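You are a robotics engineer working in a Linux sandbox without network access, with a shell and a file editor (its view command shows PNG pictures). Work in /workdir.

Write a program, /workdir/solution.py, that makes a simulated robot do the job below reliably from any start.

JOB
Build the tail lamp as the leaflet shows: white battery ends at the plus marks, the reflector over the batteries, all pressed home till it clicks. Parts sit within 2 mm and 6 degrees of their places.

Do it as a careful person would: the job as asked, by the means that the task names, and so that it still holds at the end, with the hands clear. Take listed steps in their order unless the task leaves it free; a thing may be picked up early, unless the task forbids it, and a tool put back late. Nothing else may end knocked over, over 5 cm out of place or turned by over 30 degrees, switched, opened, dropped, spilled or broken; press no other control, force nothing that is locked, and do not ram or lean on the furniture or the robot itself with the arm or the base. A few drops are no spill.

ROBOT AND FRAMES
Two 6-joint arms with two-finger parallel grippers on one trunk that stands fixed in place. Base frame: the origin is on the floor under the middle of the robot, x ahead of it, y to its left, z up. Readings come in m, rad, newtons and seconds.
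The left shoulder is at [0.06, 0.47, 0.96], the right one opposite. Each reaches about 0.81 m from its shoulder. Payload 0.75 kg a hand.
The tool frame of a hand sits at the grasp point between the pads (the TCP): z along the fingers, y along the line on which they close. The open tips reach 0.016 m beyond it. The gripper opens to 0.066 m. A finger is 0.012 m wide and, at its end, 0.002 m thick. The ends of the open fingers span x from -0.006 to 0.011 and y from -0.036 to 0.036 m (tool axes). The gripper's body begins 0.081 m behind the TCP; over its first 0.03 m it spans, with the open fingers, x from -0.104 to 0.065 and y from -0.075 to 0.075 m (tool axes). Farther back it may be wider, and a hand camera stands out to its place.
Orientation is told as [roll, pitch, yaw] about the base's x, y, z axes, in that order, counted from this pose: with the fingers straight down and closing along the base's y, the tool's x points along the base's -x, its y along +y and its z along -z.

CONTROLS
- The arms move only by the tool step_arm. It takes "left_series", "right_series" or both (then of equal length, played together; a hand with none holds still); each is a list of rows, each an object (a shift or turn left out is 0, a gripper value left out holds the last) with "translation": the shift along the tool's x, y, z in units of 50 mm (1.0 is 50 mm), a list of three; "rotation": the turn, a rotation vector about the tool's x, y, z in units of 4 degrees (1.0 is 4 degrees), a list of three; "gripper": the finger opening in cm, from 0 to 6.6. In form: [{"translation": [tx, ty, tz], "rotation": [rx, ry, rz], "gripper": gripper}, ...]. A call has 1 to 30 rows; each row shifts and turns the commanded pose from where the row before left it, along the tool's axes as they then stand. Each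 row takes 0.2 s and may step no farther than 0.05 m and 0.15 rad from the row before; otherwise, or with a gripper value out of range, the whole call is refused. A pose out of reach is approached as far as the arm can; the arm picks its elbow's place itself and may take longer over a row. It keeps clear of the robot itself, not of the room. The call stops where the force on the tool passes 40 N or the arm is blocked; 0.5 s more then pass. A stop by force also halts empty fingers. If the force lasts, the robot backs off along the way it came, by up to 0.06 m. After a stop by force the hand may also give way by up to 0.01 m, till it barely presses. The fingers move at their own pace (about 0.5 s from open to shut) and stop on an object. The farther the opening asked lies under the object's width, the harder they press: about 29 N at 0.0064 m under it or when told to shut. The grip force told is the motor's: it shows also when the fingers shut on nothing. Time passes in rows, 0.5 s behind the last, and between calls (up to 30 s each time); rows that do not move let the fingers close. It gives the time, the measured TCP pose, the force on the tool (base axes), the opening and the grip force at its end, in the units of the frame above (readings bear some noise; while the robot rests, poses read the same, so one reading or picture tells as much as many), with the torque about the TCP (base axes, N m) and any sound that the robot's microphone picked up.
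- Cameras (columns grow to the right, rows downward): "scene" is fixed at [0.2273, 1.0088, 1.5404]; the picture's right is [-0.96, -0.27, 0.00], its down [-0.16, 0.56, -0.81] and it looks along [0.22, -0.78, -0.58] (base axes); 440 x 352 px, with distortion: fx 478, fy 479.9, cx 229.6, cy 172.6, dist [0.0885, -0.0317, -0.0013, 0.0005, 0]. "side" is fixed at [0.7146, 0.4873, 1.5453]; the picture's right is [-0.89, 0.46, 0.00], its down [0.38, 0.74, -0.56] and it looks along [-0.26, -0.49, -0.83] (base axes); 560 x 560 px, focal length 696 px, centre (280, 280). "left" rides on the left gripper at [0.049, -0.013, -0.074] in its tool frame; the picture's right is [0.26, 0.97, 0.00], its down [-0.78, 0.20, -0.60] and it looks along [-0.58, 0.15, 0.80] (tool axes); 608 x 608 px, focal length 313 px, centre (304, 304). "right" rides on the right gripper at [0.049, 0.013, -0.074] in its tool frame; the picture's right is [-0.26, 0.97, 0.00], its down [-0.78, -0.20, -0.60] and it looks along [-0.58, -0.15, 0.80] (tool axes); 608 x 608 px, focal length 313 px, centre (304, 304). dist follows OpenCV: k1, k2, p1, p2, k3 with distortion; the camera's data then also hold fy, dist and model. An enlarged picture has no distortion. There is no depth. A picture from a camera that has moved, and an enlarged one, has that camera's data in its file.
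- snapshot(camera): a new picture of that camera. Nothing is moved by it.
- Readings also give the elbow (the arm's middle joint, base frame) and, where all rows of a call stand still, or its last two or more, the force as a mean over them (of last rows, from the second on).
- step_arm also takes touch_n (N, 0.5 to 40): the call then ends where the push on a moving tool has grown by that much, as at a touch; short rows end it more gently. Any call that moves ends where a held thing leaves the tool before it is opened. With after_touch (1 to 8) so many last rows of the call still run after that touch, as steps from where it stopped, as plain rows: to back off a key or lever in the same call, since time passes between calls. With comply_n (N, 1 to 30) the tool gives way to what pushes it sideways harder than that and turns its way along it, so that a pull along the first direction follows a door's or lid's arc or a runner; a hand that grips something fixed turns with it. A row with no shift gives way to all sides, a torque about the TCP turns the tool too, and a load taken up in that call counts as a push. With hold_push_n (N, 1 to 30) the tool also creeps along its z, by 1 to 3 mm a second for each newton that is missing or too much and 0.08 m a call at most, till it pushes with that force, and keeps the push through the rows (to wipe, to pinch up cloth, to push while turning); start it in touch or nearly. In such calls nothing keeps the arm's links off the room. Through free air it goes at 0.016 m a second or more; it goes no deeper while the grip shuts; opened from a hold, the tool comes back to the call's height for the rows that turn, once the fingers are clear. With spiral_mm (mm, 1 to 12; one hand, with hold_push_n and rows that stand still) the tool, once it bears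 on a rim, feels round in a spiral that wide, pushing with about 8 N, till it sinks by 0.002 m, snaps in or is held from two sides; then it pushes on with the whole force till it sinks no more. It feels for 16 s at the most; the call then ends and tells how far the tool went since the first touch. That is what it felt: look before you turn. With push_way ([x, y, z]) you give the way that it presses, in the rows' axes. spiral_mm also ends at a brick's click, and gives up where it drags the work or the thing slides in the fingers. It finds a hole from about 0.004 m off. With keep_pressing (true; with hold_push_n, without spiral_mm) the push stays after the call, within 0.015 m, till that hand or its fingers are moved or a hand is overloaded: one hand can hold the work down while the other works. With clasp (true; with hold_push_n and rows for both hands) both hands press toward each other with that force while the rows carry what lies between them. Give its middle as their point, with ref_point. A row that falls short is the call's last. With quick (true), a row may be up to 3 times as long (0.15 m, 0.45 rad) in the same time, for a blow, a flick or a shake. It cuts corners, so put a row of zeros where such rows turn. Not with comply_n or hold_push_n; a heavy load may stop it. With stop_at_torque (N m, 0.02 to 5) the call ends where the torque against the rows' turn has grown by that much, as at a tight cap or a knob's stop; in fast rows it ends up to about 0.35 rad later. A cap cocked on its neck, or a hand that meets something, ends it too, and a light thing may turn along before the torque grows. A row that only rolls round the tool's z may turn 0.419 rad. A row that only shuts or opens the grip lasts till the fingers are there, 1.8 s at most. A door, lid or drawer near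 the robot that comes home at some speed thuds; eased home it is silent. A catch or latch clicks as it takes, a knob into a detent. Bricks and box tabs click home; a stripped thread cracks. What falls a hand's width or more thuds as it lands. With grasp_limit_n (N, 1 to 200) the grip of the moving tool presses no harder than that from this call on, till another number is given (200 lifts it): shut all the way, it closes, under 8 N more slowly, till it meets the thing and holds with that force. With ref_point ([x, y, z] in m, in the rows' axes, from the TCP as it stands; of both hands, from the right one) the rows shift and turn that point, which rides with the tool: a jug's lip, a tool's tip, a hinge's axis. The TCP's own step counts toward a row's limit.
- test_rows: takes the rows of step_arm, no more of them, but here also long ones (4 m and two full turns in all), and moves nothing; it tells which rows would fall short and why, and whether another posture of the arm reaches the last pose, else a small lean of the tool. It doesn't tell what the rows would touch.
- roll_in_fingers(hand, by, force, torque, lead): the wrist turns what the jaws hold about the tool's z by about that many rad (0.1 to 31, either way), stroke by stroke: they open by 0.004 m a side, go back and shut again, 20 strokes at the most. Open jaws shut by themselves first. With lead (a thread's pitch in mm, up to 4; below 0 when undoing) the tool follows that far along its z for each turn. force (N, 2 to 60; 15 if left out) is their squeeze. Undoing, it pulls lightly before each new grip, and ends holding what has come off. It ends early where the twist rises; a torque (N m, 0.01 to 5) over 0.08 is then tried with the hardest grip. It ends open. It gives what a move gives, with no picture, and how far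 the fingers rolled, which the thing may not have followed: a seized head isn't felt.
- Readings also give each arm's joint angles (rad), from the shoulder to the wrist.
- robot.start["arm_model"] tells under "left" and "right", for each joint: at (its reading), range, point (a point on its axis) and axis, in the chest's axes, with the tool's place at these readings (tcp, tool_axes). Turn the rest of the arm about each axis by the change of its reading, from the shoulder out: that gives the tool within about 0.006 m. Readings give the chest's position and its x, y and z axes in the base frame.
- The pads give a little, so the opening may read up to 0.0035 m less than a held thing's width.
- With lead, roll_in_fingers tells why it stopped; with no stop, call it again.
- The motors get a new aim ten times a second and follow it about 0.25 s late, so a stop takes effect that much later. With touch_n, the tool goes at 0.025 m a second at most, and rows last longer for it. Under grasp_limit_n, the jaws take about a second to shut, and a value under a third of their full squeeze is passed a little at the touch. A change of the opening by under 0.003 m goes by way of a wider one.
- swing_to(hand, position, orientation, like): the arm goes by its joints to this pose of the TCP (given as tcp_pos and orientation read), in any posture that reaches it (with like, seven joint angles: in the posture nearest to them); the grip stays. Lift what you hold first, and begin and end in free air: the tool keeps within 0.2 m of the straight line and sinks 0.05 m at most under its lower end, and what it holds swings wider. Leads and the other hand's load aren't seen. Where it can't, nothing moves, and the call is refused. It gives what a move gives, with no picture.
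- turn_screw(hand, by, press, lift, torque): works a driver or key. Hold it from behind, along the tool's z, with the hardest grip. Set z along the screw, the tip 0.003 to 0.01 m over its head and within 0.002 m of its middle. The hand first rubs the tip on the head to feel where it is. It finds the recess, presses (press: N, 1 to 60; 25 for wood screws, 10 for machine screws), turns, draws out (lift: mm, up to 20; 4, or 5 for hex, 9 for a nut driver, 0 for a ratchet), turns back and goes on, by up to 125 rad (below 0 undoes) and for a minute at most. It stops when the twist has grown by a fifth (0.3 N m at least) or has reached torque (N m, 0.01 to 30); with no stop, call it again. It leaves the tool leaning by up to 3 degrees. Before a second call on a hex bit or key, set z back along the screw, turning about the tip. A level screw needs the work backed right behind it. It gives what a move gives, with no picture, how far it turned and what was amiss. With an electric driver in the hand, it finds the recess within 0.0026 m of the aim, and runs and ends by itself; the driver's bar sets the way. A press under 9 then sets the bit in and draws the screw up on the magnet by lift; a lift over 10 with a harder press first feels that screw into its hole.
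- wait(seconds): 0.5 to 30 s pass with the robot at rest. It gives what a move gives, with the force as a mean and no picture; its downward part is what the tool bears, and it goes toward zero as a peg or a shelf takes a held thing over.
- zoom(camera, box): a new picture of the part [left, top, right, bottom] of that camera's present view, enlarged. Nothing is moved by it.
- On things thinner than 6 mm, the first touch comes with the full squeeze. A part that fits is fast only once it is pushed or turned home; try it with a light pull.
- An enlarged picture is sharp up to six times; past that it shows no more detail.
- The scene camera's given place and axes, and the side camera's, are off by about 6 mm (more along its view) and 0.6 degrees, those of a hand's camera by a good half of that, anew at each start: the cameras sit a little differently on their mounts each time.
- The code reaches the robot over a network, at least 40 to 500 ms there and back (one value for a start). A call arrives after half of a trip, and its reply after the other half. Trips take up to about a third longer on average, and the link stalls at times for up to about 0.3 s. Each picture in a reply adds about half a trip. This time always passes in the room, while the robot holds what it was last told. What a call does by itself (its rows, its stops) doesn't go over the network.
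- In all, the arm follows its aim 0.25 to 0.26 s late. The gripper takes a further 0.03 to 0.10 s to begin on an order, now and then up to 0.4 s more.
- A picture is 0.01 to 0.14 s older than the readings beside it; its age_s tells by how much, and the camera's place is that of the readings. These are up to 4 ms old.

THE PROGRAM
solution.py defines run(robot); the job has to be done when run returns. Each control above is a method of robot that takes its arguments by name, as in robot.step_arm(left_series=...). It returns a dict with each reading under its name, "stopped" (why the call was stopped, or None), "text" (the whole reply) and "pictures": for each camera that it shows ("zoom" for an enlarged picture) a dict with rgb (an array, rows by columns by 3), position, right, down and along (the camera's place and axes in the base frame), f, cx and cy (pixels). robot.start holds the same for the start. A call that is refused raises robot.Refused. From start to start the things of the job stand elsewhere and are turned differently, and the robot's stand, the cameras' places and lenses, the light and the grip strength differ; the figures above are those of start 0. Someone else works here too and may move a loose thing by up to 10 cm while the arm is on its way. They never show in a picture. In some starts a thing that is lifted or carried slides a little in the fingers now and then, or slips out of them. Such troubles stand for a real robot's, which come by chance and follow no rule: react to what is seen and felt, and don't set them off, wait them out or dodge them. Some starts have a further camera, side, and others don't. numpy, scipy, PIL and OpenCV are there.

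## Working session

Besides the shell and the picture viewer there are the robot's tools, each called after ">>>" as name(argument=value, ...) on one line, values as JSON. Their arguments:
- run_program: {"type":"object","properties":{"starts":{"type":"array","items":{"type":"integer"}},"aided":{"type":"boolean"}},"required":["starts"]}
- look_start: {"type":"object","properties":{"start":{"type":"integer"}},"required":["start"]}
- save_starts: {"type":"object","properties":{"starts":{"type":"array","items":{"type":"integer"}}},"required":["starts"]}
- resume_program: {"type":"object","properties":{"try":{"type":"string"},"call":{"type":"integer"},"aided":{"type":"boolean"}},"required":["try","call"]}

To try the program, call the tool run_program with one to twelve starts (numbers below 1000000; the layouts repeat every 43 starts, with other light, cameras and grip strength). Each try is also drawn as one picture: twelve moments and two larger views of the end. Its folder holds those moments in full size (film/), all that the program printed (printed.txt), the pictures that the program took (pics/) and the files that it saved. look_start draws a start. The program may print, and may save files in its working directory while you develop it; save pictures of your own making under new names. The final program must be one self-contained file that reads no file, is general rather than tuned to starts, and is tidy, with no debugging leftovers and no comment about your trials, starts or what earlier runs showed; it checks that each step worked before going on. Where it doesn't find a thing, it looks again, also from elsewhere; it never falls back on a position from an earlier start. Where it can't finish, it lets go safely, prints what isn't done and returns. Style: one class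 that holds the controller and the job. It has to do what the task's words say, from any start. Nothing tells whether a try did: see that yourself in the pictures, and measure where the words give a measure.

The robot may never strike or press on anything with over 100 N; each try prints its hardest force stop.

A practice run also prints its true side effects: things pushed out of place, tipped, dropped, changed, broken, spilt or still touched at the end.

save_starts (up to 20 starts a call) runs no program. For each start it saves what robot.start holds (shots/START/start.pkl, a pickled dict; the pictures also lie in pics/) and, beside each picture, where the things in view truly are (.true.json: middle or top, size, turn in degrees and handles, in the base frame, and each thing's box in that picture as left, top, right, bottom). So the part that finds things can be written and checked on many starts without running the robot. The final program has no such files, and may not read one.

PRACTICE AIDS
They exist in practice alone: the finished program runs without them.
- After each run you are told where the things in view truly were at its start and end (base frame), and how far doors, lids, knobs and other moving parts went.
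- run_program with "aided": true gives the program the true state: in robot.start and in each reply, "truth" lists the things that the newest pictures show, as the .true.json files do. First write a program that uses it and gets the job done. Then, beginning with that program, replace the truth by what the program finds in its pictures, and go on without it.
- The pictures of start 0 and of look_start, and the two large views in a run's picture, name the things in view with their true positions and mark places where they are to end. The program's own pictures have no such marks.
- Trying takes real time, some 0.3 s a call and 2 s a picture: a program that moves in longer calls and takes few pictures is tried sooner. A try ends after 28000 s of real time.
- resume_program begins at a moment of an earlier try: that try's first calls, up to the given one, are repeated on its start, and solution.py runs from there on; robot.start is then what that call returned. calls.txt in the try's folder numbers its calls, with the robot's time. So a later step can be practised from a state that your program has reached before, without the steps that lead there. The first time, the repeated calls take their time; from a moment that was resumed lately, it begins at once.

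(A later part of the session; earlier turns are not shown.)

```bash
cd /workdir && cat src/geom.py src/shapes.py src/parts.py src/arms.py
```

```text
from types import SimpleNamespace

import cv2
import numpy as np
from scipy import fft
from scipy.spatial import ConvexHull
from scipy.spatial.transform import Rotation

MM = 1e-3
DEG = np.pi / 180
UP = np.array([0.0, 0.0, 1.0])


# ---------------------------------------------------------------- poses

def pose(x=0.0, y=0.0, z=0.0, yaw=0.0, pitch=0.0, roll=0.0):
    T = np.eye(4)
    T[:3, :3] = Rotation.from_euler("xyz", [roll, pitch, yaw]).as_matrix()
    T[:3, 3] = x, y, z
    return T


def shift(x=0.0, y=0.0, z=0.0):
    """A shift given in mm."""
    return pose(x * MM, y * MM, z * MM)


def frame(axes, origin):
    T = np.eye(4)
    T[:3, :3] = Rotation.from_matrix(axes).as_matrix()
    T[:3, 3] = origin
    return T


def inv(T):
    S = np.eye(4)
    S[:3, :3] = T[:3, :3].T
    S[:3, 3] = -T[:3, :3].T @ T[:3, 3]
    return S


def carry(T, points):
    return np.asarray(points) @ T[:3, :3].T + T[:3, 3]


def twist(T):
    """The shift and the rotation vector of a pose."""
    return np.r_[T[:3, 3], Rotation.from_matrix(T[:3, :3]).as_rotvec()]


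def untwist(v):
    T = np.eye(4)
    T[:3, :3] = Rotation.from_rotvec(v[3:]).as_matrix()
    T[:3, 3] = v[:3]
    return T


def yaw_of(T):
    return np.arctan2(T[1, 0], T[0, 0])


def wrap(angle):
    return (angle + np.pi) % (2 * np.pi) - np.pi


def unit(v):
    return v / np.maximum(np.linalg.norm(v, axis=-1, keepdims=True), 1e-12)
from geom import *

# ---------------------------------------------------------------- shapes (given in mm)

def outline(half_x, half_y, radius=0.0, x=0.0, y=0.0):
    """A rectangle with rounded corners, counter-clockwise."""
    points = []
    for k, (sx, sy) in enumerate([(1, 1), (-1, 1), (-1, -1), (1, -1)]):
        for a in (k + np.linspace(0, 1, 4 if radius else 1)) * np.pi / 2:
            points.append([x + sx * (half_x - radius) + radius * np.cos(a),
                           y + sy * (half_y - radius) + radius * np.sin(a)])
    return np.array(points)


def disc(radius, x=0.0, y=0.0, count=20):
    a = np.arange(count) * 2 * np.pi / count
    radius = radius / np.cos(np.pi / count)
    return np.c_[x + radius * np.cos(a), y + radius * np.sin(a)]


def pieces(length, spacing):
    return max(1, int(round(length / spacing)))


def line(a, b, spacing=1.5):
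    """Edge samples, as rows of point and direction."""
    a, b = np.asarray(a, float), np.asarray(b, float)
    n = pieces(np.linalg.norm(b - a), spacing)
    points = a + np.outer((np.arange(n) + 0.5) / n, b - a)
    return np.c_[points * MM, np.tile(unit(b - a), (n, 1))]


def loop(polygon, z, spacing=1.5):
    corners = np.c_[polygon, np.full(len(polygon), z)]
    return np.vstack([line(a, b, spacing) for a, b in zip(corners, np.roll(corners, -1, 0))])


def posts(polygon, z0, z1):
    return np.vstack([line([x, y, z0], [x, y, z1]) for x, y in polygon])


def prism(polygon, z0, z1):
    """A convex solid, as rows of outward normal and offset."""
    along = unit(np.roll(polygon, -1, 0) - polygon)
    normals = np.c_[along[:, 1], -along[:, 0], np.zeros(len(polygon))]
    sides = np.c_[normals, (normals[:, :2] * polygon).sum(1) * MM]
    return np.vstack([sides, [0, 0, 1, z1 * MM], [0, 0, -1, -z0 * MM]])


def hull(points):
    planes = ConvexHull(np.array(points) * MM).equations
    return np.unique(np.round(planes * [1, 1, 1, -1], 6), axis=0)


def fence(outer, inner, z0, z1, x=0.0):
    """The four solids of a rectangular wall."""
    (ox, oy), (ix, iy) = outer, inner
    return ([prism(outline((ox - ix) / 2, iy, x=x + s * (ox + ix) / 2), z0, z1) for s in (1, -1)]
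            + [prism(outline(ix, (oy - iy) / 2, x=x, y=s * (oy + iy) / 2), z0, z1) for s in (1, -1)])


def rod(a, b, radius):
    """A cylinder, whose outline depends on the point of view."""
    edge = line(a, b, 1.0)
    return np.c_[edge, np.full(len(edge), radius * MM)]


def shape(edges, solids, rods=()):
    return SimpleNamespace(edges=np.vstack(edges), solids=list(solids),
                           rods=np.vstack(rods) if len(rods) else np.zeros((0, 7)))


def moved(form, T):
    def lines(rows):
        return np.c_[carry(T, rows[:, :3]), rows[:, 3:6] @ T[:3, :3].T, rows[:, 6:]]

    def planes(rows):
        normals = rows[:, :3] @ T[:3, :3].T
        return np.c_[normals, rows[:, 3] + normals @ T[:3, 3]]

    return SimpleNamespace(edges=lines(form.edges), rods=lines(form.rods),
                           solids=[planes(s) for s in form.solids])


def joined(forms):
    return shape([f.edges for f in forms], [s for f in forms for s in f.solids],
                 [f.rods for f in forms])


def hidden(points, eye, solids, margin=0.0):
    """Which points have a solid between them and the eye."""
    out = np.zeros(len(points), bool)
    rays = points - eye
    reach = 1 - 0.5 * MM / np.linalg.norm(rays, axis=1)
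    for solid in solids:
        slope = rays @ solid[:, :3].T
        slope[np.abs(slope) < 1e-12] = 1e-12
        t = (solid[:, 3] + margin - solid[:, :3] @ eye) / slope
        enter = np.where(slope < 0, t, 0).max(1)
        leave = np.where(slope > 0, t, np.inf).min(1)
        out |= enter < np.minimum(leave, reach)
    return out
from arms import *

# ---------------------------------------------------------------- the lamp's parts and the fingers

def base_shape():
    plate, wall, well = outline(58, 29, 4.8), outline(54, 25, 2), outline(51.5, 22.5)
    edges = [loop(plate, 0), loop(plate, 4.9), loop(wall, 4.9), loop(wall, 10.9), loop(well, 10.9), loop(well, 5)]
    solids, rods = [prism(plate, 0, 4.9)] + fence((54, 25), (51.5, 22.5), 0, 10.9), []
    for y in (13, -13):
        rail = outline(16.9, 3, x=29.1, y=y)
        edges += [loop(rail, 11.9), loop(rail, 5), loop(disc(0.85, 16, y, 8), 16.9)]
        solids.append(prism(rail, 0, 11.9))
        rods.append(rod([16, y, 12], [16, y, 15], 1.6))
        blocks = [(outline(0.76, 5, x=x, y=y), 17.8) for x in (-49.85, 3.81)]
        for x in (-41, -5):
            blocks += [(outline(2.8, 0.97, x=x, y=y + side * 8.58), 13.8) for side in (1, -1)]
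            edges.append(loop(outline(2.8, 7.6, x=x, y=y), 6.5))
        for block, top in blocks:
            edges += [loop(block, top), posts(block, 5, top)]
            solids.append(prism(block, 0, top))
        edges += [loop(outline(1.11, 0.62, x=-34.87, y=y - 0.67), 5),
                  loop(outline(2.1, 0.4, x=-12.05, y=y), 5), loop(outline(0.4, 2.1, x=-12.05, y=y), 5)]
        edges += [line([x + side * 2.75, y - 2.7, 5], [x + side * 0.69, y + 2.9, 5], 1)
                  for x in (-26.74, -21.15) for side in (1, -1)]
    return shape(edges, solids, rods)


def battery_shape():
    rings = [loop(disc(7, count=32), z) for z in (-25, 9, 23.7)] + [loop(disc(2.5, count=12), 25)]
    upright = shape(rings, [prism(disc(6.95, count=16), -25, 23.7)], [rod([0, 0, -25], [0, 0, 23.7], 7)])
    return moved(upright, pose(pitch=90 * DEG))


def circuit_shape():
    plate, chip = outline(19, 19, 1.5), outline(3.5, 5, x=-12.5)
    edges = [loop(plate, 0, 1), loop(plate, 1.6, 1), loop(chip, 1.6, 1), loop(chip, 3.3, 1)]
    edges += [loop(disc(r, -13, y, count), 1.6) for y in (13, -13) for r, count in ((2, 12), (3.42, 16))]
    leds = (-11.5, 0, 11.5)
    edges += [loop(disc(2.5, 6, y, 12), 1.6) for y in leds]
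    solids = [prism(plate, 0, 1.6), prism(chip, 0, 3.3)] + [prism(disc(2.3, 6, y, 8), 0, 9.5) for y in leds]
    return shape(edges, solids, [rod([6, y, 1.6], [6, y, 7.5], 2.5) for y in leds])


def mirror_shape():
    block = outline(11, 18.5)
    holes = [loop(disc(5.15, 0, y, 24), 10) for y in (-11.5, 0, 11.5)]
    return shape([loop(block, 0, 1), loop(block, 10, 1), posts(block, 0, 10)] + holes, [prism(block, 0, 10)])


def seal_shape():
    rings = [loop(ring, z) for ring in (outline(58, 29, 5), outline(54.27, 25.27, 1.8)) for z in (0, 2)]
    return shape(rings, fence((58, 29), (54.27, 25.27), 0, 2))


def lens_shape():
    body, rims = outline(58, 29, 4.8), (outline(28.6, 24.6, 3, x=-26), outline(26.5, 22.5, 2, x=-26))
    edges = [loop(body, 0), loop(body, 24)] + [loop(rim, z) for rim in rims for z in (24, 26)]
    return shape(edges, [prism(body, 0, 24)] + fence((28.6, 24.6), (26.5, 22.5), 24, 26, -26))


def reflector_shape():
    plate = outline(26, 22, 2)
    return shape([loop(plate, 0, 1), loop(plate, 7, 1)], [prism(plate, 0, 7)])


def fingers_shape(opening):
    """The two fingers in the tool frame, for an opening in m."""
    edges, solids = [], []
    for side in (1, -1):
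        def at(x, z, out=0.0):
            return [x, side * (opening / MM / 2 + 0.1075 * (15 - z) + 0.019 * x + out), z]

        front, back, apex = at(9.38, 16.27), at(-0.48, 15.89), at(3.03, -1.28)
        edges += [line(front, back, 0.5), line(front, at(16.05, -20), 1), line(back, at(-22.5, -45), 1),
                  line(apex, at(6.48, -20), 1), line(apex, at(-12.86, -45), 1),
                  line(at(9.07, 16.27, 2.23), at(15.45, -15, 12.1), 1)]
        blade = [(9.4, 16.3, 2.2), (-0.5, 15.9, 2.2), (18, -30, 16), (-26, -55, 18), (18, -55, 18)]
        heel = [(18, -30, 16), (26, -41, 17), (26, -49, 18), (19, -56, 18), (19, -81, 18), (-20, -81, 18), (-26, -55, 18)]
        solids += [hull([at(x, z, out) for x, z, thick in part for out in (0, thick)]) for part in (blade, heel)]
    return shape(edges, solids)


def kind(form, half, foot, top, paint, cell, likeness, sharpness, turnable=False):
    """A part's shape, half sizes and heights (mm); its patches of colour from above and the grid (mm) to seek them on;
    how well colours and edges must match a picture; and whether it fits turned end for end."""
    return SimpleNamespace(form=form, half=np.array(half, float), foot=foot, top=top, paint=paint, cell=cell * MM,
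                           likeness=likeness, sharpness=sharpness, turnable=turnable)


BLACK, SILVER, WHITE, GROUND = (-0.7, -0.08, -0.1), (0.4, -0.08, -0.11), (0.45, -0.2, -0.3), (0, 0, 0)
GREEN, DARK_RED, RED, PINK = (-0.25, -0.7, 0.05), (-0.8, 0.9, -0.05), (-0.1, 1.0, -0.35), (0, 0.3, -0.2)
KINDS = {
    "base": kind(base_shape(), (58, 29), 0, 18, [(outline(58, 29, 5), BLACK)], 4, 0.55, 0.3),
    "battery": kind(battery_shape(), (25, 7), -7, 7,
                    [(outline(17, 7, x=-8), GREEN), (outline(8, 7, x=17), WHITE)], 2, 0.68, 0.28),
    "circuit board": kind(circuit_shape(), (19, 19), 0, 10,
                          [(outline(19, 19), GREEN)] + [(disc(3, 6, y), PINK) for y in (-11.5, 0, 11.5)]
                          + [(disc(3.4, -13, y), GROUND) for y in (-13, 13)], 2, 0.5, 0.33),
    "mirror block": kind(mirror_shape(), (11, 18.5), 0, 10,
                         [(outline(11, 18.5), SILVER)] + [(disc(4.6, 0, y), BLACK) for y in (-11.5, 0, 11.5)],
                         2, 0.5, 0.4, True),
    "seal": kind(seal_shape(), (58, 29), 0, 2,
                 [(outline(58, 29, 5), WHITE), (outline(54.3, 25.3, 2), GROUND)], 2, 0.42, 0.4, True),
    "lens": kind(lens_shape(), (58, 29), 0, 26, [(outline(58, 29, 5), DARK_RED)], 4, 0.6, 0.35),
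    "reflector": kind(reflector_shape(), (26, 22), 0, 7, [(outline(26, 22), RED)], 3, 0.65, 0.36, True),
}
# Parts that come on a board: their height over the table, the board's middle in their frame, and its half sizes (mm).
BOARDS = {"battery": (17, (0, 22.5), (36, 44)), "circuit board": (18, (33, 48), (62, 78)),
          "seal": (18, (0, -36), (62, 78)), "reflector": (18, (-30, 48), (62, 78))}


def corners(part_kind, margin=0.0):
    return np.array([[x, y, z] for x, y in outline(*part_kind.half + margin) for z in (part_kind.foot, part_kind.top)]) * MM


def with_part(lamp_kind, name, seat):
    """The lamp's kind once another part sits in it."""
    part_kind, form = KINDS[name], moved(KINDS[name].form, seat)
    if name == "battery":
        form = shape([np.zeros((0, 6))], form.solids)
    paint = [(carry(seat, np.c_[polygon, np.zeros(len(polygon))] * MM)[:, :2] / MM, tint)
             for polygon, tint in part_kind.paint if name != "seal"]
    return SimpleNamespace(**{**vars(lamp_kind), "form": joined([lamp_kind.form, form]), "paint": lamp_kind.paint + paint,
                              "top": max(lamp_kind.top, seat[2, 3] / MM + part_kind.top), "likeness": 0.4})
from fit import *

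# ---------------------------------------------------------------- kinematics

JOINTS = [0, 1, 3, 4, 5, 6]
TOOL_DOWN = np.diag([-1.0, 1.0, -1.0])
TIP = np.array([4.5, 0.0, 16.0]) * MM
STRAIGHT_ELBOW = 0.33
WIDE_OPEN = 0.066
TABLE_GUESS = 0.74


def chain_of(model, chest):
    """An arm's joint axes and its tool's pose at known joint angles, in the base frame."""
    points = carry(chest, np.array(model["point"])[JOINTS])
    home = chest @ frame(np.array(model["tool_axes"]).T, model["tcp"])
    upper, fore = points[2] - points[1], points[4] - points[2]
    return SimpleNamespace(
        at=np.array(model["at"])[JOINTS], limits=np.array(model["range"])[JOINTS], points=points,
        axes=unit(np.array(model["axis"])[JOINTS]) @ chest[:3, :3].T, home=home, shoulder=points[1],
        wrist=carry(inv(home), points[4]), lengths=np.linalg.norm([upper, fore], axis=1))


def dot(a, b):
    return (a * b).sum(-1)


def spun(vector, axis, angle):
    along, angle = axis * dot(axis, vector)[..., None], np.asarray(angle)[..., None]
    return along + (vector - along) * np.cos(angle) + np.cross(axis, vector) * np.sin(angle)


def angle_about(axis, a, b):
    return np.arctan2(dot(axis, np.cross(a, b)), dot(a, b) - dot(axis, a) * dot(axis, b))


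def forward(chain, q):
    """The tool's pose, and its shift and turn for each joint (base axes)."""
    R, t = np.eye(3), np.zeros(3)
    axes, points = np.zeros((6, 3)), np.zeros((6, 3))
    for j in range(6):
        axes[j], points[j] = R @ chain.axes[j], R @ chain.points[j] + t
        R = R @ cv2.Rodrigues(chain.axes[j] * (q[j] - chain.at[j]))[0]
        t = points[j] - R @ chain.points[j]
    T = np.eye(4)
    T[:3, :3], T[:3, 3] = R @ chain.home[:3, :3], R @ chain.home[:3, 3] + t
    return T, np.vstack([np.cross(axes, T[:3, 3] - points).T, axes.T])


def gap(goal, T):
    """The shift and turn (base axes) from a pose to a goal."""
    return np.r_[goal[:3, 3] - T[:3, 3], Rotation.from_matrix(goal[:3, :3] @ T[:3, :3].T).as_rotvec()]


def wrist_of(chain, goal):
    return goal[..., :3, :3] @ chain.wrist + goal[..., :3, 3] - chain.shoulder


def inverse(chain, goal):
    """Joint angles with the elbow up for one pose of the tool or many. The elbow is straight where it falls short."""
    axes, points, (a, b) = chain.axes, chain.points, chain.lengths
    upper, fore, wrist = points[2] - points[1], points[4] - points[2], wrist_of(chain, goal)

    def bent(joint, before, after, cosine):
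        bend = angle_about(axes[joint], before, after)
        return np.sign(bend) * np.arccos(np.clip(cosine, -1, 1)) - bend

    swing = angle_about(axes[0], upper + fore, wrist)
    elbow = bent(2, upper, fore, (dot(wrist, wrist) - a * a - b * b) / (2 * a * b))
    lift = angle_about(axes[1], upper + spun(fore, axes[2], elbow), spun(wrist, axes[0], -swing))
    side, pointing = (spun(spun(goal[..., :3, :3] @ (axis @ chain.home[:3, :3]), axes[0], -swing), axes[1], -lift - elbow)
                      for axis in axes[4:])
    pitch = bent(4, axes[3], axes[5], dot(axes[3], pointing))
    turn = angle_about(axes[3], spun(axes[5], axes[4], pitch), pointing)
    roll = angle_about(axes[5], axes[4], spun(spun(side, axes[3], -turn), axes[4], -pitch))
    return wrap(chain.at + np.stack([swing, lift, elbow, turn, pitch, roll], -1))


def pinch(x=0.0, y=0.0, z=0.0, yaw=0.0, lean=0.0, heel=0.0):
    """The tool's pose with its fingertips at a point (mm) and the camera on the side that yaw gives.

    A positive lean lowers the camera and moves it outward; a heel lowers one of the fingers."""
    return shift(x, y, z) @ pose(yaw=yaw) @ pose(roll=heel) @ pose(pitch=lean) @ pose(roll=np.pi) @ pose(*-TIP)
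```

```bash
cd /workdir && cat src/fit.py src/find.py src/calib.py src/plan.py
```

```text
from shapes import *

# ---------------------------------------------------------------- fitting shapes to pictures

def view_of(picture):
    """A picture with its lens and its colour gradients."""
    rgb = picture["rgb"]
    soft = cv2.GaussianBlur(np.sqrt(rgb.astype(np.float32) / 255 + 0.02), (0, 0), 0.9)
    return SimpleNamespace(
        rgb=rgb, f=picture["f"], centre=np.array([picture["cx"], picture["cy"]]) - 0.5,
        size=np.array(rgb.shape[1::-1]),
        read=frame(np.c_[picture["right"], picture["down"], picture["along"]], picture["position"]),
        gx=cv2.Sobel(soft, cv2.CV_32F, 1, 0, scale=1 / 8), gy=cv2.Sobel(soft, cv2.CV_32F, 0, 1, scale=1 / 8))


def project(view, points):
    return view.f * points[..., :2] / np.maximum(points[..., 2:], 1e-3) + view.centre


def lookup(image, pixels):
    pixels = np.ascontiguousarray(pixels, np.float32)
    return cv2.remap(image, pixels, None, cv2.INTER_LINEAR, borderMode=cv2.BORDER_REPLICATE)


def visible_edges(view, form, T, covers=()):
    """The edge samples of a shape at T (camera frame) that the view shows."""
    eye = inv(T)[:3, 3]
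    rows = [form.edges]
    if len(form.rods):
        middle, axis, radius = form.rods[:, :3], form.rods[:, 3:6], form.rods[:, 6:]
        out = eye - middle
        out -= axis * (out * axis).sum(1, keepdims=True)
        sine = np.minimum(radius / np.linalg.norm(out, axis=1, keepdims=True), 1)
        for side in (1, -1):
            way = unit(out) * sine + side * np.cross(axis, unit(out)) * np.sqrt(1 - sine ** 2)
            rows.append(np.c_[middle + radius * way, axis])
    rows = np.vstack(rows)
    seen = carry(T, rows[:, :3])
    pixels = project(view, seen)
    keep = (seen[:, 2] > 0.02) & (pixels > 4).all(1) & (pixels < view.size - 5).all(1)
    keep &= np.abs((unit(rows[:, :3] - eye) * rows[:, 3:]).sum(1)) < 0.95
    keep[keep] = ~hidden(seen[keep], np.zeros(3), covers, 0.7 * MM)
    keep[keep] = ~hidden(rows[keep, :3], eye, form.solids, -0.12 * MM)
    return rows[keep], keep


def edge_geometry(view, rows, T):
    """Each sample's pixel, its normal, and how a twist of the shape moves it along that."""
    seen = carry(T, rows[:, :3])
    pixels = project(view, seen)
    along = unit(project(view, seen + 1e-4 * rows[:, 3:] @ T[:3, :3].T) - pixels)
    normals = np.c_[along[:, 1], -along[:, 0]]
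    pull = np.c_[normals, -(normals * seen[:, :2]).sum(1) / seen[:, 2]] * view.f / seen[:, 2:]
    pull = pull @ T[:3, :3]
    return pixels, normals, np.c_[pull, np.cross(rows[:, :3], pull)]


def edge_peaks(view, pixels, normals, reach, count=5):
    """Offsets and strengths of the picture's edges along each normal."""
    steps = np.arange(-reach - 1, reach + 2)
    across = pixels[:, None] + steps[:, None] * normals[:, None]
    along = np.c_[-normals[:, 1], normals[:, 0]][:, None]
    gx = sum(lookup(view.gx, across + s * along) for s in (-1.5, 0, 1.5)) / 3
    gy = sum(lookup(view.gy, across + s * along) for s in (-1.5, 0, 1.5)) / 3
    nx, ny = normals[:, None, None, 0], normals[:, None, None, 1]
    power = np.linalg.norm(gx * nx + gy * ny, axis=2)
    skew = np.linalg.norm(gy * nx - gx * ny, axis=2)
    left, middle, right = power[:, :-2], power[:, 1:-1], power[:, 2:]
    clean = np.maximum(middle - 1.5 * skew[:, 1:-1], 0)
    strength = np.where((middle > left) & (middle >= right), clean ** 2 / (clean + 0.006) / (clean + 0.02), 0)
    offset = steps[1:-1] + 0.5 * (left - right) / np.minimum(left - 2 * middle + right, -1e-9)
    best = np.argsort(-strength, axis=1)[:, :count]
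    return np.take_along_axis(offset, best, 1), np.take_along_axis(strength, best, 1)


def doubt(across, up, tilt, yaw):
    """Standard deviations of a pose in its own axes, from mm and degrees."""
    return np.array([across * MM, across * MM, up * MM, tilt * DEG, tilt * DEG, yaw * DEG])


def fit_shape(view, form, guess, spread, covers=(), reach=12, start=None):
    """Move a shape from its guessed pose (camera frame) onto the picture's edges."""
    T = (guess if start is None else start).copy()
    prior = np.diag(1 / spread ** 2)
    result = SimpleNamespace(T=T, score=0.0, count=0, weight=np.zeros((6, 6)))
    for stage, span in enumerate([reach, max(reach // 2, 4), 4]):
        rows, _ = visible_edges(view, form, T, covers)
        if len(rows) < 15:
            return result
        pixels, normals, moves = edge_geometry(view, rows, T)
        offset, strength = edge_peaks(view, pixels, normals, span)
        away = twist(inv(guess) @ T)
        step = np.zeros(6)
        widths = np.geomspace(span / 3.5, max(span / 8, 0.6), 7)
        if stage == 0:
            grid = np.arange(-span, span + 1, 1.5)
            shifts = np.stack(np.meshgrid(grid, grid), -1).reshape(-1, 2)
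            bins = np.arange(-2 * span, 2 * span + 1)
            table = (strength[:, :, None] * np.exp(-0.5 * ((offset[:, :, None] - bins) / 1.5) ** 2)).max(1)
            index = np.rint(shifts @ normals.T).astype(int) + 2 * span
            votes = table[np.arange(len(rows)), index].sum(1) * (1 - 0.1 * (shifts ** 2).sum(1) / span ** 2)
            wanted = normals @ shifts[votes.argmax()]
            step = np.linalg.solve(0.05 * moves.T @ moves + prior, 0.05 * moves.T @ wanted)
        for width in widths:
            miss = offset - (moves @ step)[:, None]
            weight = strength * np.exp(-0.5 * (miss / width) ** 2)
            weight /= weight.sum(1, keepdims=True) + 0.25
            trust = 0.15 / width ** 2
            normal = trust * (moves * weight.sum(1)[:, None]).T @ moves + prior
            step = np.linalg.solve(normal, trust * moves.T @ (weight * offset).sum(1) - prior @ away)
        T = T @ untwist(step)
    miss = offset - (moves @ step)[:, None]
    return SimpleNamespace(T=T, score=(strength * np.exp(-0.5 * miss ** 2)).max(1).mean(), count=len(rows),
                           weight=normal - prior)


def merit(fit):
    return fit.score * np.sqrt(fit.count)


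def best_fit(view, form, guess, spread, covers=(), tries=1):
    """The best of several fits that begin at different poses round the guess."""
    scale = view.f / max(guess[2, 3], 0.05)
    reach = int(np.clip(2 * spread[:3].max() * scale, 8, 40))
    scatter = np.random.default_rng(0).normal(size=(tries, 6)) * 0.6
    scatter[0] = 0
    fits = [fit_shape(view, form, guess, spread, covers, reach, guess @ untwist(s * spread)) for s in scatter]
    fits = sorted(fits, key=merit)[-2:]
    return max((fit_shape(view, form, guess, spread, covers, 8, f.T) for f in fits), key=merit)
from parts import *

# ---------------------------------------------------------------- finding parts by their colours

def tints_of(rgb):
    """Brightness, redness and yellowness, which exposure and colour cast only shift."""
    red, green, blue = np.moveaxis(np.log(rgb.astype(np.float32) + 12), -1, 0)
    return np.dstack([0.6 * (red + green + blue) / 3, red - green, green - blue])


def stencil(part_kind, yaw):
    """A part's tints from above, less their mean, and the window in which they count."""
    half, cell, fine = part_kind.half, part_kind.cell, 4
    radius = int((np.linalg.norm(half) + 9) * MM / cell)

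    def fill(canvas, polygon, value):
        points = carry(pose(yaw=yaw), np.c_[polygon, np.zeros(len(polygon))])[:, :2] * MM / cell + radius
        cv2.fillPoly(canvas, [np.rint((points + 0.5) * fine - 0.5).astype(np.int32)], value)

    size = 2 * radius + 1
    tints, window = np.zeros((size * fine, size * fine, 3), np.float32), np.zeros((size * fine, size * fine), np.float32)
    fill(window, outline(*half + 7, 6), 1)
    for polygon, tint in part_kind.paint:
        fill(tints, polygon, tuple(np.multiply(tint, [0.6, 1, 1])))
    if part_kind is KINDS["seal"]:
        fill(window, outline(*half - 10), 0)
    tints, window = (cv2.resize(a, (size, size), interpolation=cv2.INTER_AREA) for a in (tints, window))
    tints = cv2.GaussianBlur(tints, (0, 0), 0.6).transpose(2, 0, 1)
    window /= window.sum()
    tints -= (tints * window).sum((1, 2), keepdims=True)
    return np.vstack([tints * window / np.sqrt((tints ** 2 * window).sum()), window[None]])


def clear_of(view, covers):
    """Which pixels the given solids (camera frame) leave free."""
    grid = np.stack(np.meshgrid(*[np.arange(2, n, 4) for n in view.size]), -1)
    rays = np.c_[(grid.reshape(-1, 2) - view.centre) / view.f, np.ones(grid.size // 2)]
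    free = ~hidden(rays, np.zeros(3), covers, 1.5 * MM)
    return cv2.resize(free.reshape(grid.shape[:2]).astype(np.float32), tuple(view.size.tolist()))


def likely_places(view, camera, clear, part_kind, height, low, high, count):
    """The poses at which a part, lying at a height within a rectangle, looks most like the picture."""
    half, cell = part_kind.half, part_kind.cell
    rim = half.max() * MM
    xs, ys = (a - rim + cell * np.arange(fft.next_fast_len(int((b - a + 2 * rim) / cell) + 12, True))
              for a, b in zip(low, high))
    grid = np.stack(np.meshgrid(xs, ys, [height + (min(part_kind.top, 3) if part_kind.foot else 0.5 * part_kind.top + 2) * MM]), -1)[:, :, 0]
    pixels = project(view, carry(inv(camera), grid))
    blur = max(cell * view.f / (camera[2, 3] - height) / 3.5, 0.3)
    tints = lookup(cv2.GaussianBlur(tints_of(view.rgb), (0, 0), blur), pixels).transpose(2, 0, 1)
    shown = (lookup(clear, pixels) > 0.5) & (pixels >= 0).all(2) & (pixels < view.size).all(2)
    if not shown.any():
        return []
    tints = (tints - np.median(tints[:, shown], axis=1)[:, None, None]) * shown
    layers = fft.rfft2(np.vstack([tints, [(tints ** 2).sum(0), shown]]).astype(np.float32))
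    best, best_yaw = np.zeros(shown.shape), np.zeros(shown.shape)
    for yaw in np.arange(0, 180 if part_kind.turnable else 360, 5 if part_kind is KINDS["seal"] else 15) * DEG:
        pattern = stencil(part_kind, yaw)
        spectra = fft.rfft2(pattern, shown.shape).conj()
        sums = fft.irfft2(np.vstack([layers * spectra[3], [(layers[:3] * spectra[:3]).sum(0)]]), shown.shape)
        spread = np.maximum(sums[3] - (sums[:3] ** 2).sum(0), 0)
        score = np.roll(sums[5] / np.sqrt(spread + 0.002) * (sums[4] > 0.75), pattern.shape[1] // 2, (0, 1))
        best_yaw[score > best] = yaw
        best = np.maximum(best, score)
    best *= ((grid[..., :2] >= low) & (grid[..., :2] <= high)).all(2)
    places = []
    for _ in range(count):
        row, column = np.unravel_index(best.argmax(), best.shape)
        places.append((best[row, column], pose(xs[column], ys[row], height, best_yaw[row, column])))
        best[np.hypot(grid[..., 0] - xs[column], grid[..., 1] - ys[row]) < (half.min() + 15) * MM] = 0
    return places


def bare_table(looks, points):
    """Which of a grid of points on the table have its plain colour in some view (view, camera, covers)."""
    bare = np.zeros(points.shape[:2], bool)
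    for view, camera, covers in looks:
        pixels = project(view, carry(inv(camera), points))
        shown = (lookup(clear_of(view, covers), pixels) > 0.9) & (pixels >= 0).all(2) & (pixels < view.size).all(2)
        if shown.mean() > 0.2:
            tints = lookup(cv2.GaussianBlur(tints_of(view.rgb), (0, 0), 1.5), pixels)
            bare |= shown & (np.abs(tints - np.median(tints[shown], axis=0)) < [0.2, 0.07, 0.1]).all(2)
    return bare
from find import *

# ---------------------------------------------------------------- what the pictures tell of the arms

ERROR_SIZES = np.r_[np.full(6, 0.04), 1e-4, 0.04, 0.04, 1e-4, 0.04, 1e-4, doubt(1, 1, 0.3, 0.3)]
SIGHTING_NOISE = doubt(0.5, 0.5, 0.25, 0.25)


def true_tool(arm, q):
    """The tool's pose for read joint angles, and how the joints' and the mount's errors move it."""
    offset, sag, mount = np.split(arm.errors, 3)
    load = forward(arm.chain, q)[1][2]
    T, moves = forward(arm.chain, q + offset + sag * load)
    return T @ untwist(mount), np.c_[moves, moves * load, np.kron(np.eye(2), T[:3, :3])]


def read_joints(arm, goal):
    """The joint readings at which the tool truly has a pose, or None if there are none."""
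    offset, sag, mount = np.split(arm.errors, 3)
    goal = goal @ inv(untwist(mount))
    q = inverse(arm.chain, goal)
    T, moves = forward(arm.chain, q)
    q = q + np.linalg.solve(moves.T @ moves + 1e-5 * np.eye(6), moves.T @ gap(goal, T))
    reached = np.linalg.norm(gap(goal, T)[:3]) < 2 * MM
    q = q - offset - sag * forward(arm.chain, q - offset)[1][2]
    low, high = arm.chain.limits.T
    return q if np.all((q > low + 0.06) & (q < high - 0.06)) and q[2] > STRAIGHT_ELBOW and reached else None


def adjust(arms, sightings, table):
    """Fit the arms' errors and the poses of the sighted things to all sightings. Returns the table's height."""
    spots = list({id(s.spot): s.spot for s in sightings}.values())
    column = {id(spot): 37 + 6 * k for k, spot in enumerate(spots)}
    size = 37 + 6 * len(spots)
    for rounds in range(4):
        normal, pull = np.zeros((size, size)), np.zeros(size)

        def add(columns, slope, miss, weight):
            normal[np.ix_(columns, columns)] += slope.T @ weight @ slope
            pull[columns] -= slope.T @ weight @ miss

        for arm in arms:
            add(18 * arm.index + np.arange(18), np.eye(18), arm.errors, np.diag(ERROR_SIZES ** -2))
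        add([36], np.eye(1), np.array([table - TABLE_GUESS]), np.eye(1) / (4 * MM) ** 2)
        for spot in spots:
            slope = np.c_[np.eye(6), -np.eye(6)[2]]
            miss = np.r_[0, 0, spot.pose[2, 3] - table - spot.height, spot.pose[2, 1], -spot.pose[2, 0], 0]
            odd = np.sum((miss / spot.slack) ** 2) / 100 * (rounds > 1)
            add(np.r_[column[id(spot)] + np.arange(6), 36], slope, miss, np.diag(spot.slack ** -2) / (1 + odd ** 2))
        for s in sightings:
            tool, moves = true_tool(s.arm, s.q)
            seen = tool @ s.arm.eye @ s.T
            moves[:3] += np.cross(moves[3:].T, seen[:3, 3] - tool[:3, 3]).T
            miss = twist(inv(s.spot.pose) @ seen)
            weight = s.weight @ np.linalg.inv(np.eye(6) + SIGHTING_NOISE[:, None] ** 2 * s.weight)
            add(np.r_[18 * s.arm.index + np.arange(18), column[id(s.spot)] + np.arange(6)],
                np.c_[np.kron(np.eye(2), s.spot.pose[:3, :3].T) @ moves, -np.eye(6)],
                miss, weight / (1 + miss @ weight @ miss / 20))
        step = np.linalg.solve(normal, pull)
        for arm in arms:
            arm.errors = arm.errors + step[18 * arm.index:18 * arm.index + 18]
        for spot in spots:
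            spot.pose = spot.pose @ untwist(step[column[id(spot)]:][:6])
        table += step[36]
    return table
from calib import *

# ---------------------------------------------------------------- grasps, steps and the choice among them

def grasp(x, z, yaw, lean, width, heel=0, cost=0.0, fits=True):
    """A way to hold a part: the fingertips' place in its frame (mm), their angles (degrees) and the width held."""
    z += 4 * abs(np.sin(lean * DEG))
    cost += 0.5 * (lean / (30 if lean > 0 else 20)) ** 2 + 0.3 * (x / 30) ** 2 + 0.1 * abs(heel)
    return SimpleNamespace(tool=pinch(x, 0, z, yaw * DEG, lean * DEG, heel * DEG), point=shift(x, 0, z),
                           width=width * MM, cost=cost, fits=fits)


def plain_grasps(z, widths, leans):
    return [grasp(0, z, yaw + end, lean, width) for yaw, width in widths for end in (0, 180) for lean in leans]


def grasps_of(name):
    leans = (-16, -8, 0, 8, 16, 24)
    ends = [(0, 1), (180, -1)]
    if name == "base":
        return ([grasp(way * x, 1.5, yaw, lean, 58) for yaw, way in ends for x in (0, 15, 30) for lean in (*leans, 32, 40)]
                + [grasp(52.75, 6, yaw, lean, 2.5, cost=0.8, fits=False) for yaw in (90, -90) for lean in (16, 24, 32, 40)])
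    if name == "lens":
        return ([grasp(way * x, 14, yaw, lean, 58, fits=x < 30 and lean < 40)
                 for yaw, way in ends for x in (0, 18, 32) for lean in (*leans, 32, 40)])
    return {"battery": plain_grasps(-2, [(0, 14)], (*leans, 32)),
            "circuit board": plain_grasps(-1, [(0, 38), (90, 38)], leans),
            "mirror block": plain_grasps(3.5, [(0, 37), (90, 22)], (*leans, 32, 40)),
            "seal": plain_grasps(-1.3, [(0, 58)], leans),
            "reflector": plain_grasps(4, [(0, 44), (90, 52)], leans)}[name]


def step(name, seat, entry, play, care, dip=0.0, clicks=True):
    """A step of the leaflet: the part's seat in the base, the height over it at which the part is guided, and its play
    (mm); what an awkward posture costs; and how far one corner leads (mm) where the part goes round the wall."""
    return SimpleNamespace(name=name, seat=shift(*seat), entry=entry, play=play, care=care, dip=dip, clicks=clicks)


STEPS = [
    step("battery", (-22.6, 13, 13.5), 11.5, 0.6, 0.7),
    step("battery", (-22.6, -13, 13.5), 11.5, 0.6, 0.7),
    step("circuit board", (29, 0, 12), 5, 0.5, 1.0),
    step("mirror block", (35, 0, 13.6), 8.5, 0.6, 0.7, clicks=False),
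    step("seal", (0, 0, 5), 6.1, 0.7, 1.5, dip=3.8, clicks=False),
    step("lens", (0, 0, 7.3), 3.6, 0.7, 1.5, dip=2.3),
    step("reflector", (-26, 0, 31.3), 2.2, 0.35, 1.5),
]
GRASPS = {name: grasps_of(name) for name in KINDS}
MOVE_COSTS = {"base": 1.0, "lens": 0.8, "mirror block": 0.8, "reflector": 2.0, "circuit board": 6.0, "battery": 6.0, "seal": 6.0}


def strain(arm, tools, care=0.0):
    """How awkward poses of the tool are for an arm; endless where it can't take them. Care asks for a bent elbow."""
    cost = np.full(len(tools), np.inf)
    near = np.linalg.norm(wrist_of(arm.chain, tools), axis=1) < arm.chain.lengths.sum() - 5 * MM
    offset, sag, _ = np.split(arm.errors, 3)
    q = inverse(arm.chain, tools[near]) - offset - sag * [0, -0.55, -0.3, 0, 0, 0]
    low, high = arm.chain.limits.T
    room = np.minimum(q - low, high - q).min(1)
    straight = 12 * care * np.maximum(1.05 - q[:, 2], 0) ** 2 + 10 * np.maximum(0.75 - q[:, 2], 0) ** 2
    cramped = 100 * np.maximum(0.24 - room, 0) ** 2
    able = (room > 0.22) & (q[:, 2] > 0.58) if care else (room > 0.12) & (q[:, 2] > STRAIGHT_ELBOW + 0.1)
    cost[near] = np.where(able, straight + cramped + 0.3 * q[:, 3] ** 2 + 0.01 * q[:, 5] ** 2, np.inf)
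    return cost


def clearance(points, obstacles):
    """How far points are, across the table, from the nearest of some rectangles (pose, half sizes in mm, top)."""
    least = np.full(points.shape[:-1], np.inf)
    for T, half, _ in obstacles:
        beyond = np.abs(carry(inv(T), points)[..., :2]) - half * MM
        least = np.minimum(least, np.linalg.norm(np.maximum(beyond, 0), axis=-1) + np.minimum(beyond.max(-1), 0))
    return least


def has_room(name, places, ground, obstacles, margin):
    """At which poses a part lies on the known ground (points) and, with a margin (mm), clear of the obstacles."""
    half, bounds = KINDS[name].half * MM, ConvexHull(ground).equations
    axes, middles = places[:, :2, :2], places[:, :2, 3]
    feet = (axes @ outline(*half * 0.7).T).transpose(0, 2, 1) + middles[:, None]
    free = (feet @ bounds[:, :2].T + bounds[:, 2] < 0).all((1, 2))
    half = half + np.array(margin) * MM
    for T, other, _ in obstacles:
        between, overlap = middles - T[:2, 3], np.abs(T[:2, :2].T @ axes)
        free &= np.any(np.c_[np.abs(between @ T[:2, :2]) - overlap @ half - other * MM,
                             np.abs(between[:, None] @ axes)[:, 0] - other * MM @ overlap - half] > 0, axis=1)
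    return free


def free_places(name, ground, obstacles, height):
    """Poses at which a part can lie on the table with room for the fingers."""
    long = KINDS[name].half.max() > 30
    xs, ys = (np.arange(a, b, 15 * MM) for a, b in zip(ground.min(0), ground.max(0)))
    x, y, yaw = (a.ravel() for a in np.meshgrid(xs, ys, np.arange(0, 360, 20 if long else 45) * DEG))
    places = np.tile(pose(z=height - KINDS[name].foot * MM), (len(x), 1, 1))
    places[:, :3, :3] = Rotation.from_rotvec(np.outer(yaw, UP)).as_matrix()
    places[:, 0, 3], places[:, 1, 3] = x, y
    return places[has_room(name, places, ground, obstacles, (9 if long else 16, 16))]


def holding_costs(arms, grasps, places, care=0.0):
    """For each arm and grasp (rows), the cost of holding a part at each place."""
    return np.array([strain(arm, places @ g.tool, care) + g.cost / 2 for arm in arms for g in grasps])


def hand_points(opening):
    """Points of the fingers and of the gripper's body that come lowest, in the tool frame."""
    fingers = [(x, side * (opening / MM / 2 + out), z) for side in (1, -1)
               for x, out, z in ((0, 3, 16), (9, 3, 16), (-5, 8, 3), (12, 8, 3), (-10, 13, -10), (14, 13, -10))]
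    body = [(x, y, -81) for x in (-104, 65) for y in (-75, 0, 75)]
    return np.array(fingers + body) * MM


def crowding(held, place, obstacles):
    """A cost for open fingers or a hand that would come down on a neighbouring thing."""
    points = carry(place @ held.tool, hand_points(min(held.width + 14 * MM, WIDE_OPEN)))
    depths = [np.minimum(2 * MM - clearance(points, [thing]), thing[2] + 2 * MM - points[:, 2]).max() for thing in obstacles]
    return 0.8 * max([0, *depths]) / MM
```

```bash
cd /workdir && cat exp/log.py sm.py mont.py build.py
```

```text
import pickle,time,traceback
np.set_printoptions(precision=1,suppress=True,linewidth=200)
SC=np.array([MM]*3+[DEG]*3)
NAMES={'lamp base':'base','red lens':'lens','white seal':'seal','circuit board':'circuit board','red reflector':'reflector','mirror block':'mirror block','green battery':'battery'}
D=SimpleNamespace(n=0,fits=[],clock=0,truth={},pic=0,save=True,limit=750)
def draw(view,items,gam=0.65):
    im=np.ascontiguousarray((255*(view.rgb[...,::-1]/255.)**gam).astype('uint8'))
    cols=[(0,255,0),(255,0,255),(255,255,0),(0,255,255),(255,0,0)]
    for k,it in enumerate(items):
        rows,_=visible_edges(view,it[0],it[1],it[2])
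        for u in project(view,carry(it[1],rows[:,:3])):
            cv2.circle(im,(int(u[0]*16),int(u[1]*16)),9,cols[k%5],-1,cv2.LINE_AA,4)
    return im
class Counted:
    def __init__(s,robot): s.r=robot; s.start=robot.start; s.Refused=robot.Refused
    def __getattr__(s,k):
        f=getattr(s.r,k)
        def g(**a):
            D.n+=1
            if D.n>D.limit: raise SystemError('call limit')
            r=f(**a); D.clock=r.get('clock',D.clock); D.reply=r
            if r.get('truth'): D.truth=r['truth']
            if r.get('heard') or r.get('stopped'): print('      [call',D.n,'heard',r.get('heard'),'stopped',r.get('stopped'),']')
            return r
        return g
_best_fit=best_fit
def best_fit(view,form,guess,spread,covers=(),tries=1):
    f=_best_fit(view,form,guess,spread,covers,tries); D.fits.append((view,form,f,covers,guess)); return f
def P(T): return 'None' if T is None else '(%.0f %.0f %.1f %.0f°)'%(*(T[:3,3]*1000),yaw_of(T)/DEG)
def fits_text(tag,save=True):
    out=' '.join('%.2f/%d%s'%(f.score,f.count,twist(inv(g)@f.T)/SC) for v,form,f,c,g in D.fits)
    if D.fits and save and D.save:
        v=D.fits[-1][0]; best={}
        for vv,form,f,c,g in D.fits:
            if vv is v and (id(form) not in best or merit(f)>merit(best[id(form)][0])): best[id(form)]=(f,form,c)
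        cv2.imwrite(f'd{D.n:04d}_{tag}.jpg'.replace(' ','_'),draw(v,[(form,f.T,c) for f,form,c in best.values()]),[1,80])
    D.fits.clear(); return out
def hook(name,before=None,after=None):
    old=getattr(LampBuilder,name)
    def new(self,*a,**k):
        if before: before(self,*a,**k)
        r='raised'
        try:
            r=old(self,*a,**k); return r
        finally:
            if after: after(self,r,*a,**k)
    setattr(LampBuilder,name,new)
def say(*a): print(f'{D.n:4d}',*a)
def gtext(g): return 'x%.0f yaw%.0f lean%.0f heel%.0f w%.0f'%(g.point[0,3]/MM,yaw_of(g.tool)/DEG,np.degrees(np.arcsin(-g.tool[2,0])),np.degrees(np.arcsin(g.tool[2,1])),g.width/MM)
hook('find_fingertips',after=lambda b,r,arm,v:say(' eye',arm.name,fits_text('eye',False)))
hook('candidates',after=lambda b,r,arm,v,part,lenient:(lambda t:D.fits.clear() or (t and say('  cand',part.name,t,'|',' '.join('%s%.2f'%(P(c.pose),c.worth) for c in r))))(' '.join('%.2f/%d'%(x[2].score,x[2].count) for x in D.fits)))
hook('survey',before=lambda b:setattr(D,'missing',[p for p in b.parts if p.pose is None]),after=lambda b,r:D.missing and say('SURVEY',' '.join(p.name+P(p.pose) for p in D.missing),'table %.1f'%(b.table/MM),'clock',D.clock))
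hook('next_move',after=lambda b,r:r!='raised' and r and say('MOVE',r[0].name,r[1].name,gtext(r[2]),'from',P(r[3]),'to',P(r[4]),'clock',D.clock))
hook('sight',after=lambda b,r,arm,part,far:say('  sight',part.name,'far' if far else 'near',r,fits_text('sight_'+part.name),P(part.pose)))
def _mh(b,r,arm,view=None):
    if view is None: say('  held',fits_text('held'),'width %.1f'%(arm.width/MM))
hook('measure_held',after=_mh)
def _cmp(b,r,arm,far=False):
    rel=twist(inv(b.lamp.pose@b.steps[0].seat)@b.tool(arm)@arm.held.grip)/SC if arm.held and b.lamp.pose is not None else None
    say('  cmp',fits_text('cmp'),'REL',rel)
hook('compare',after=_cmp)
def _home(b,r,arm,goal,point,tol,tries=10,joints=None):
    if D.n>D.n0: say('   home',r,D.n-D.n0,b.miss_of(arm,goal,point)[0]/SC,'q3 %.2f'%arm.q[2])
hook('home_in',before=lambda b,*a:setattr(D,'n0',D.n),after=_home)
hook('grip',after=lambda b,r,arm,o:say('   grip %.1f -> %.1f'%(o/MM,arm.width/MM)))
def _bd(b,r,arm,force,point):
    say('   bear',force,'z %.1f'%((b.tool(arm)@point)[2,3]/MM),np.array(D.reply[arm.name+'_force']))
hook('bear_down',after=_bd)
hook('lower_into_seat',after=lambda b,r,*a:say('  lowered',r))
hook('put_down',before=lambda b,arm,place:say(' put_down',P(place)))
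hook('seat_seen',after=lambda b,r,arm,part,step:say('  seat_seen',fits_text('seating'),'OFF',r if isinstance(r,str) else twist(inv(step.seat)@r)/SC))
hook('fit_in',after=lambda b,r,*a:say(' FIT_IN',r,'clicks',b.clicks,'clock',D.clock))
hook('draw_nearer',before=lambda b,arm,part,pull,end:say('PULL',part.name,arm.name,gtext(pull),P(part.pose),P(end)))
def _rel(b,arm):
    return twist(inv(b.lamp.pose@b.steps[0].seat)@b.tool(arm)@arm.held.grip)/SC if arm.held and b.lamp.pose is not None and b.steps else None
def _fo(b,r,arm,path,opening=None,speed=25*MM,touching=False):
    if arm.held and b.steps and touching and speed<=3*MM and b.lamp.pose is not None and abs(_rel(b,arm)[0])<15: say('      rel',_rel(b,arm),'F',np.array(D.reply[arm.name+'_force']),'want',(path[-1]-D.q0)*1e3,'got',(arm.q-D.q0)*1e3)
    elif not arm.held and touching: say('      tip',carry(b.tool(arm),TIP)/MM,'F',np.array(D.reply[arm.name+'_force']))
hook('follow',before=lambda b,arm,*a,**k:setattr(D,'q0',arm.q.copy()),after=_fo)
hook('widen_ground',after=lambda b,r,l:say('GROUND',b.ground.min(0)/MM,b.ground.max(0)/MM))
def run(robot):
    b=LampBuilder(Counted(robot))
    try: b.build()
    except Exception: print(traceback.format_exc())
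    say('END clock',D.clock)
import sys,re
for f in sys.argv[1:]:
    print('==',f)
    for l in open(f'runs/{f}/printed.txt'):
        if re.search(r'MOVE|Trouble|FIT_IN|lowered|PULL|SURVEY|END|Giving|built|Not done|seat_seen|put_down|Error|While|stopped [^N]|Traceback',l):
            l=re.sub(r'from \(.*?\) ','',l); l=re.sub(r'seat_seen.*OFF','seat_seen OFF',l); l=l.replace(' heel0','').replace('to None ','')
            print(l.strip()[:150])
import cv2,numpy as np,sys
def mont(fs,out,cols=3,sz=608):
    ims=[]
    for f in fs:
        im=cv2.imread(f) if isinstance(f,str) else f
        h,w=im.shape[:2]; s=sz/max(h,w)
        im=cv2.resize(im,(int(w*s),int(h*s)),interpolation=cv2.INTER_AREA if s<1 else cv2.INTER_CUBIC)
        c=np.zeros((sz,sz,3),np.uint8); c[:im.shape[0],:im.shape[1]]=im
        if isinstance(f,str): cv2.putText(c,f.split('/')[-1][:-4],(4,16),0,0.55,(0,255,255),1)
        ims.append(c)
    while len(ims)%cols: ims.append(ims[0]*0)
    cv2.imwrite(out,np.vstack([np.hstack(ims[i:i+cols]) for i in range(0,len(ims),cols)]))
if __name__=='__main__':
    mont(sys.argv[4:],sys.argv[1],int(sys.argv[2]),int(sys.argv[3]))
import re,sys
def strip(p):
    s=open(p).read()
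    return re.sub(r'^from (geom|shapes|fit|arms|parts|find|calib|plan|job) import \*\n+','',s,flags=re.M).strip('\n')
open('solution.py','w').write('\n\n\n'.join(strip(p if '/' in p else f'src/{p}.py') for p in sys.argv[1:])+'\n')
```

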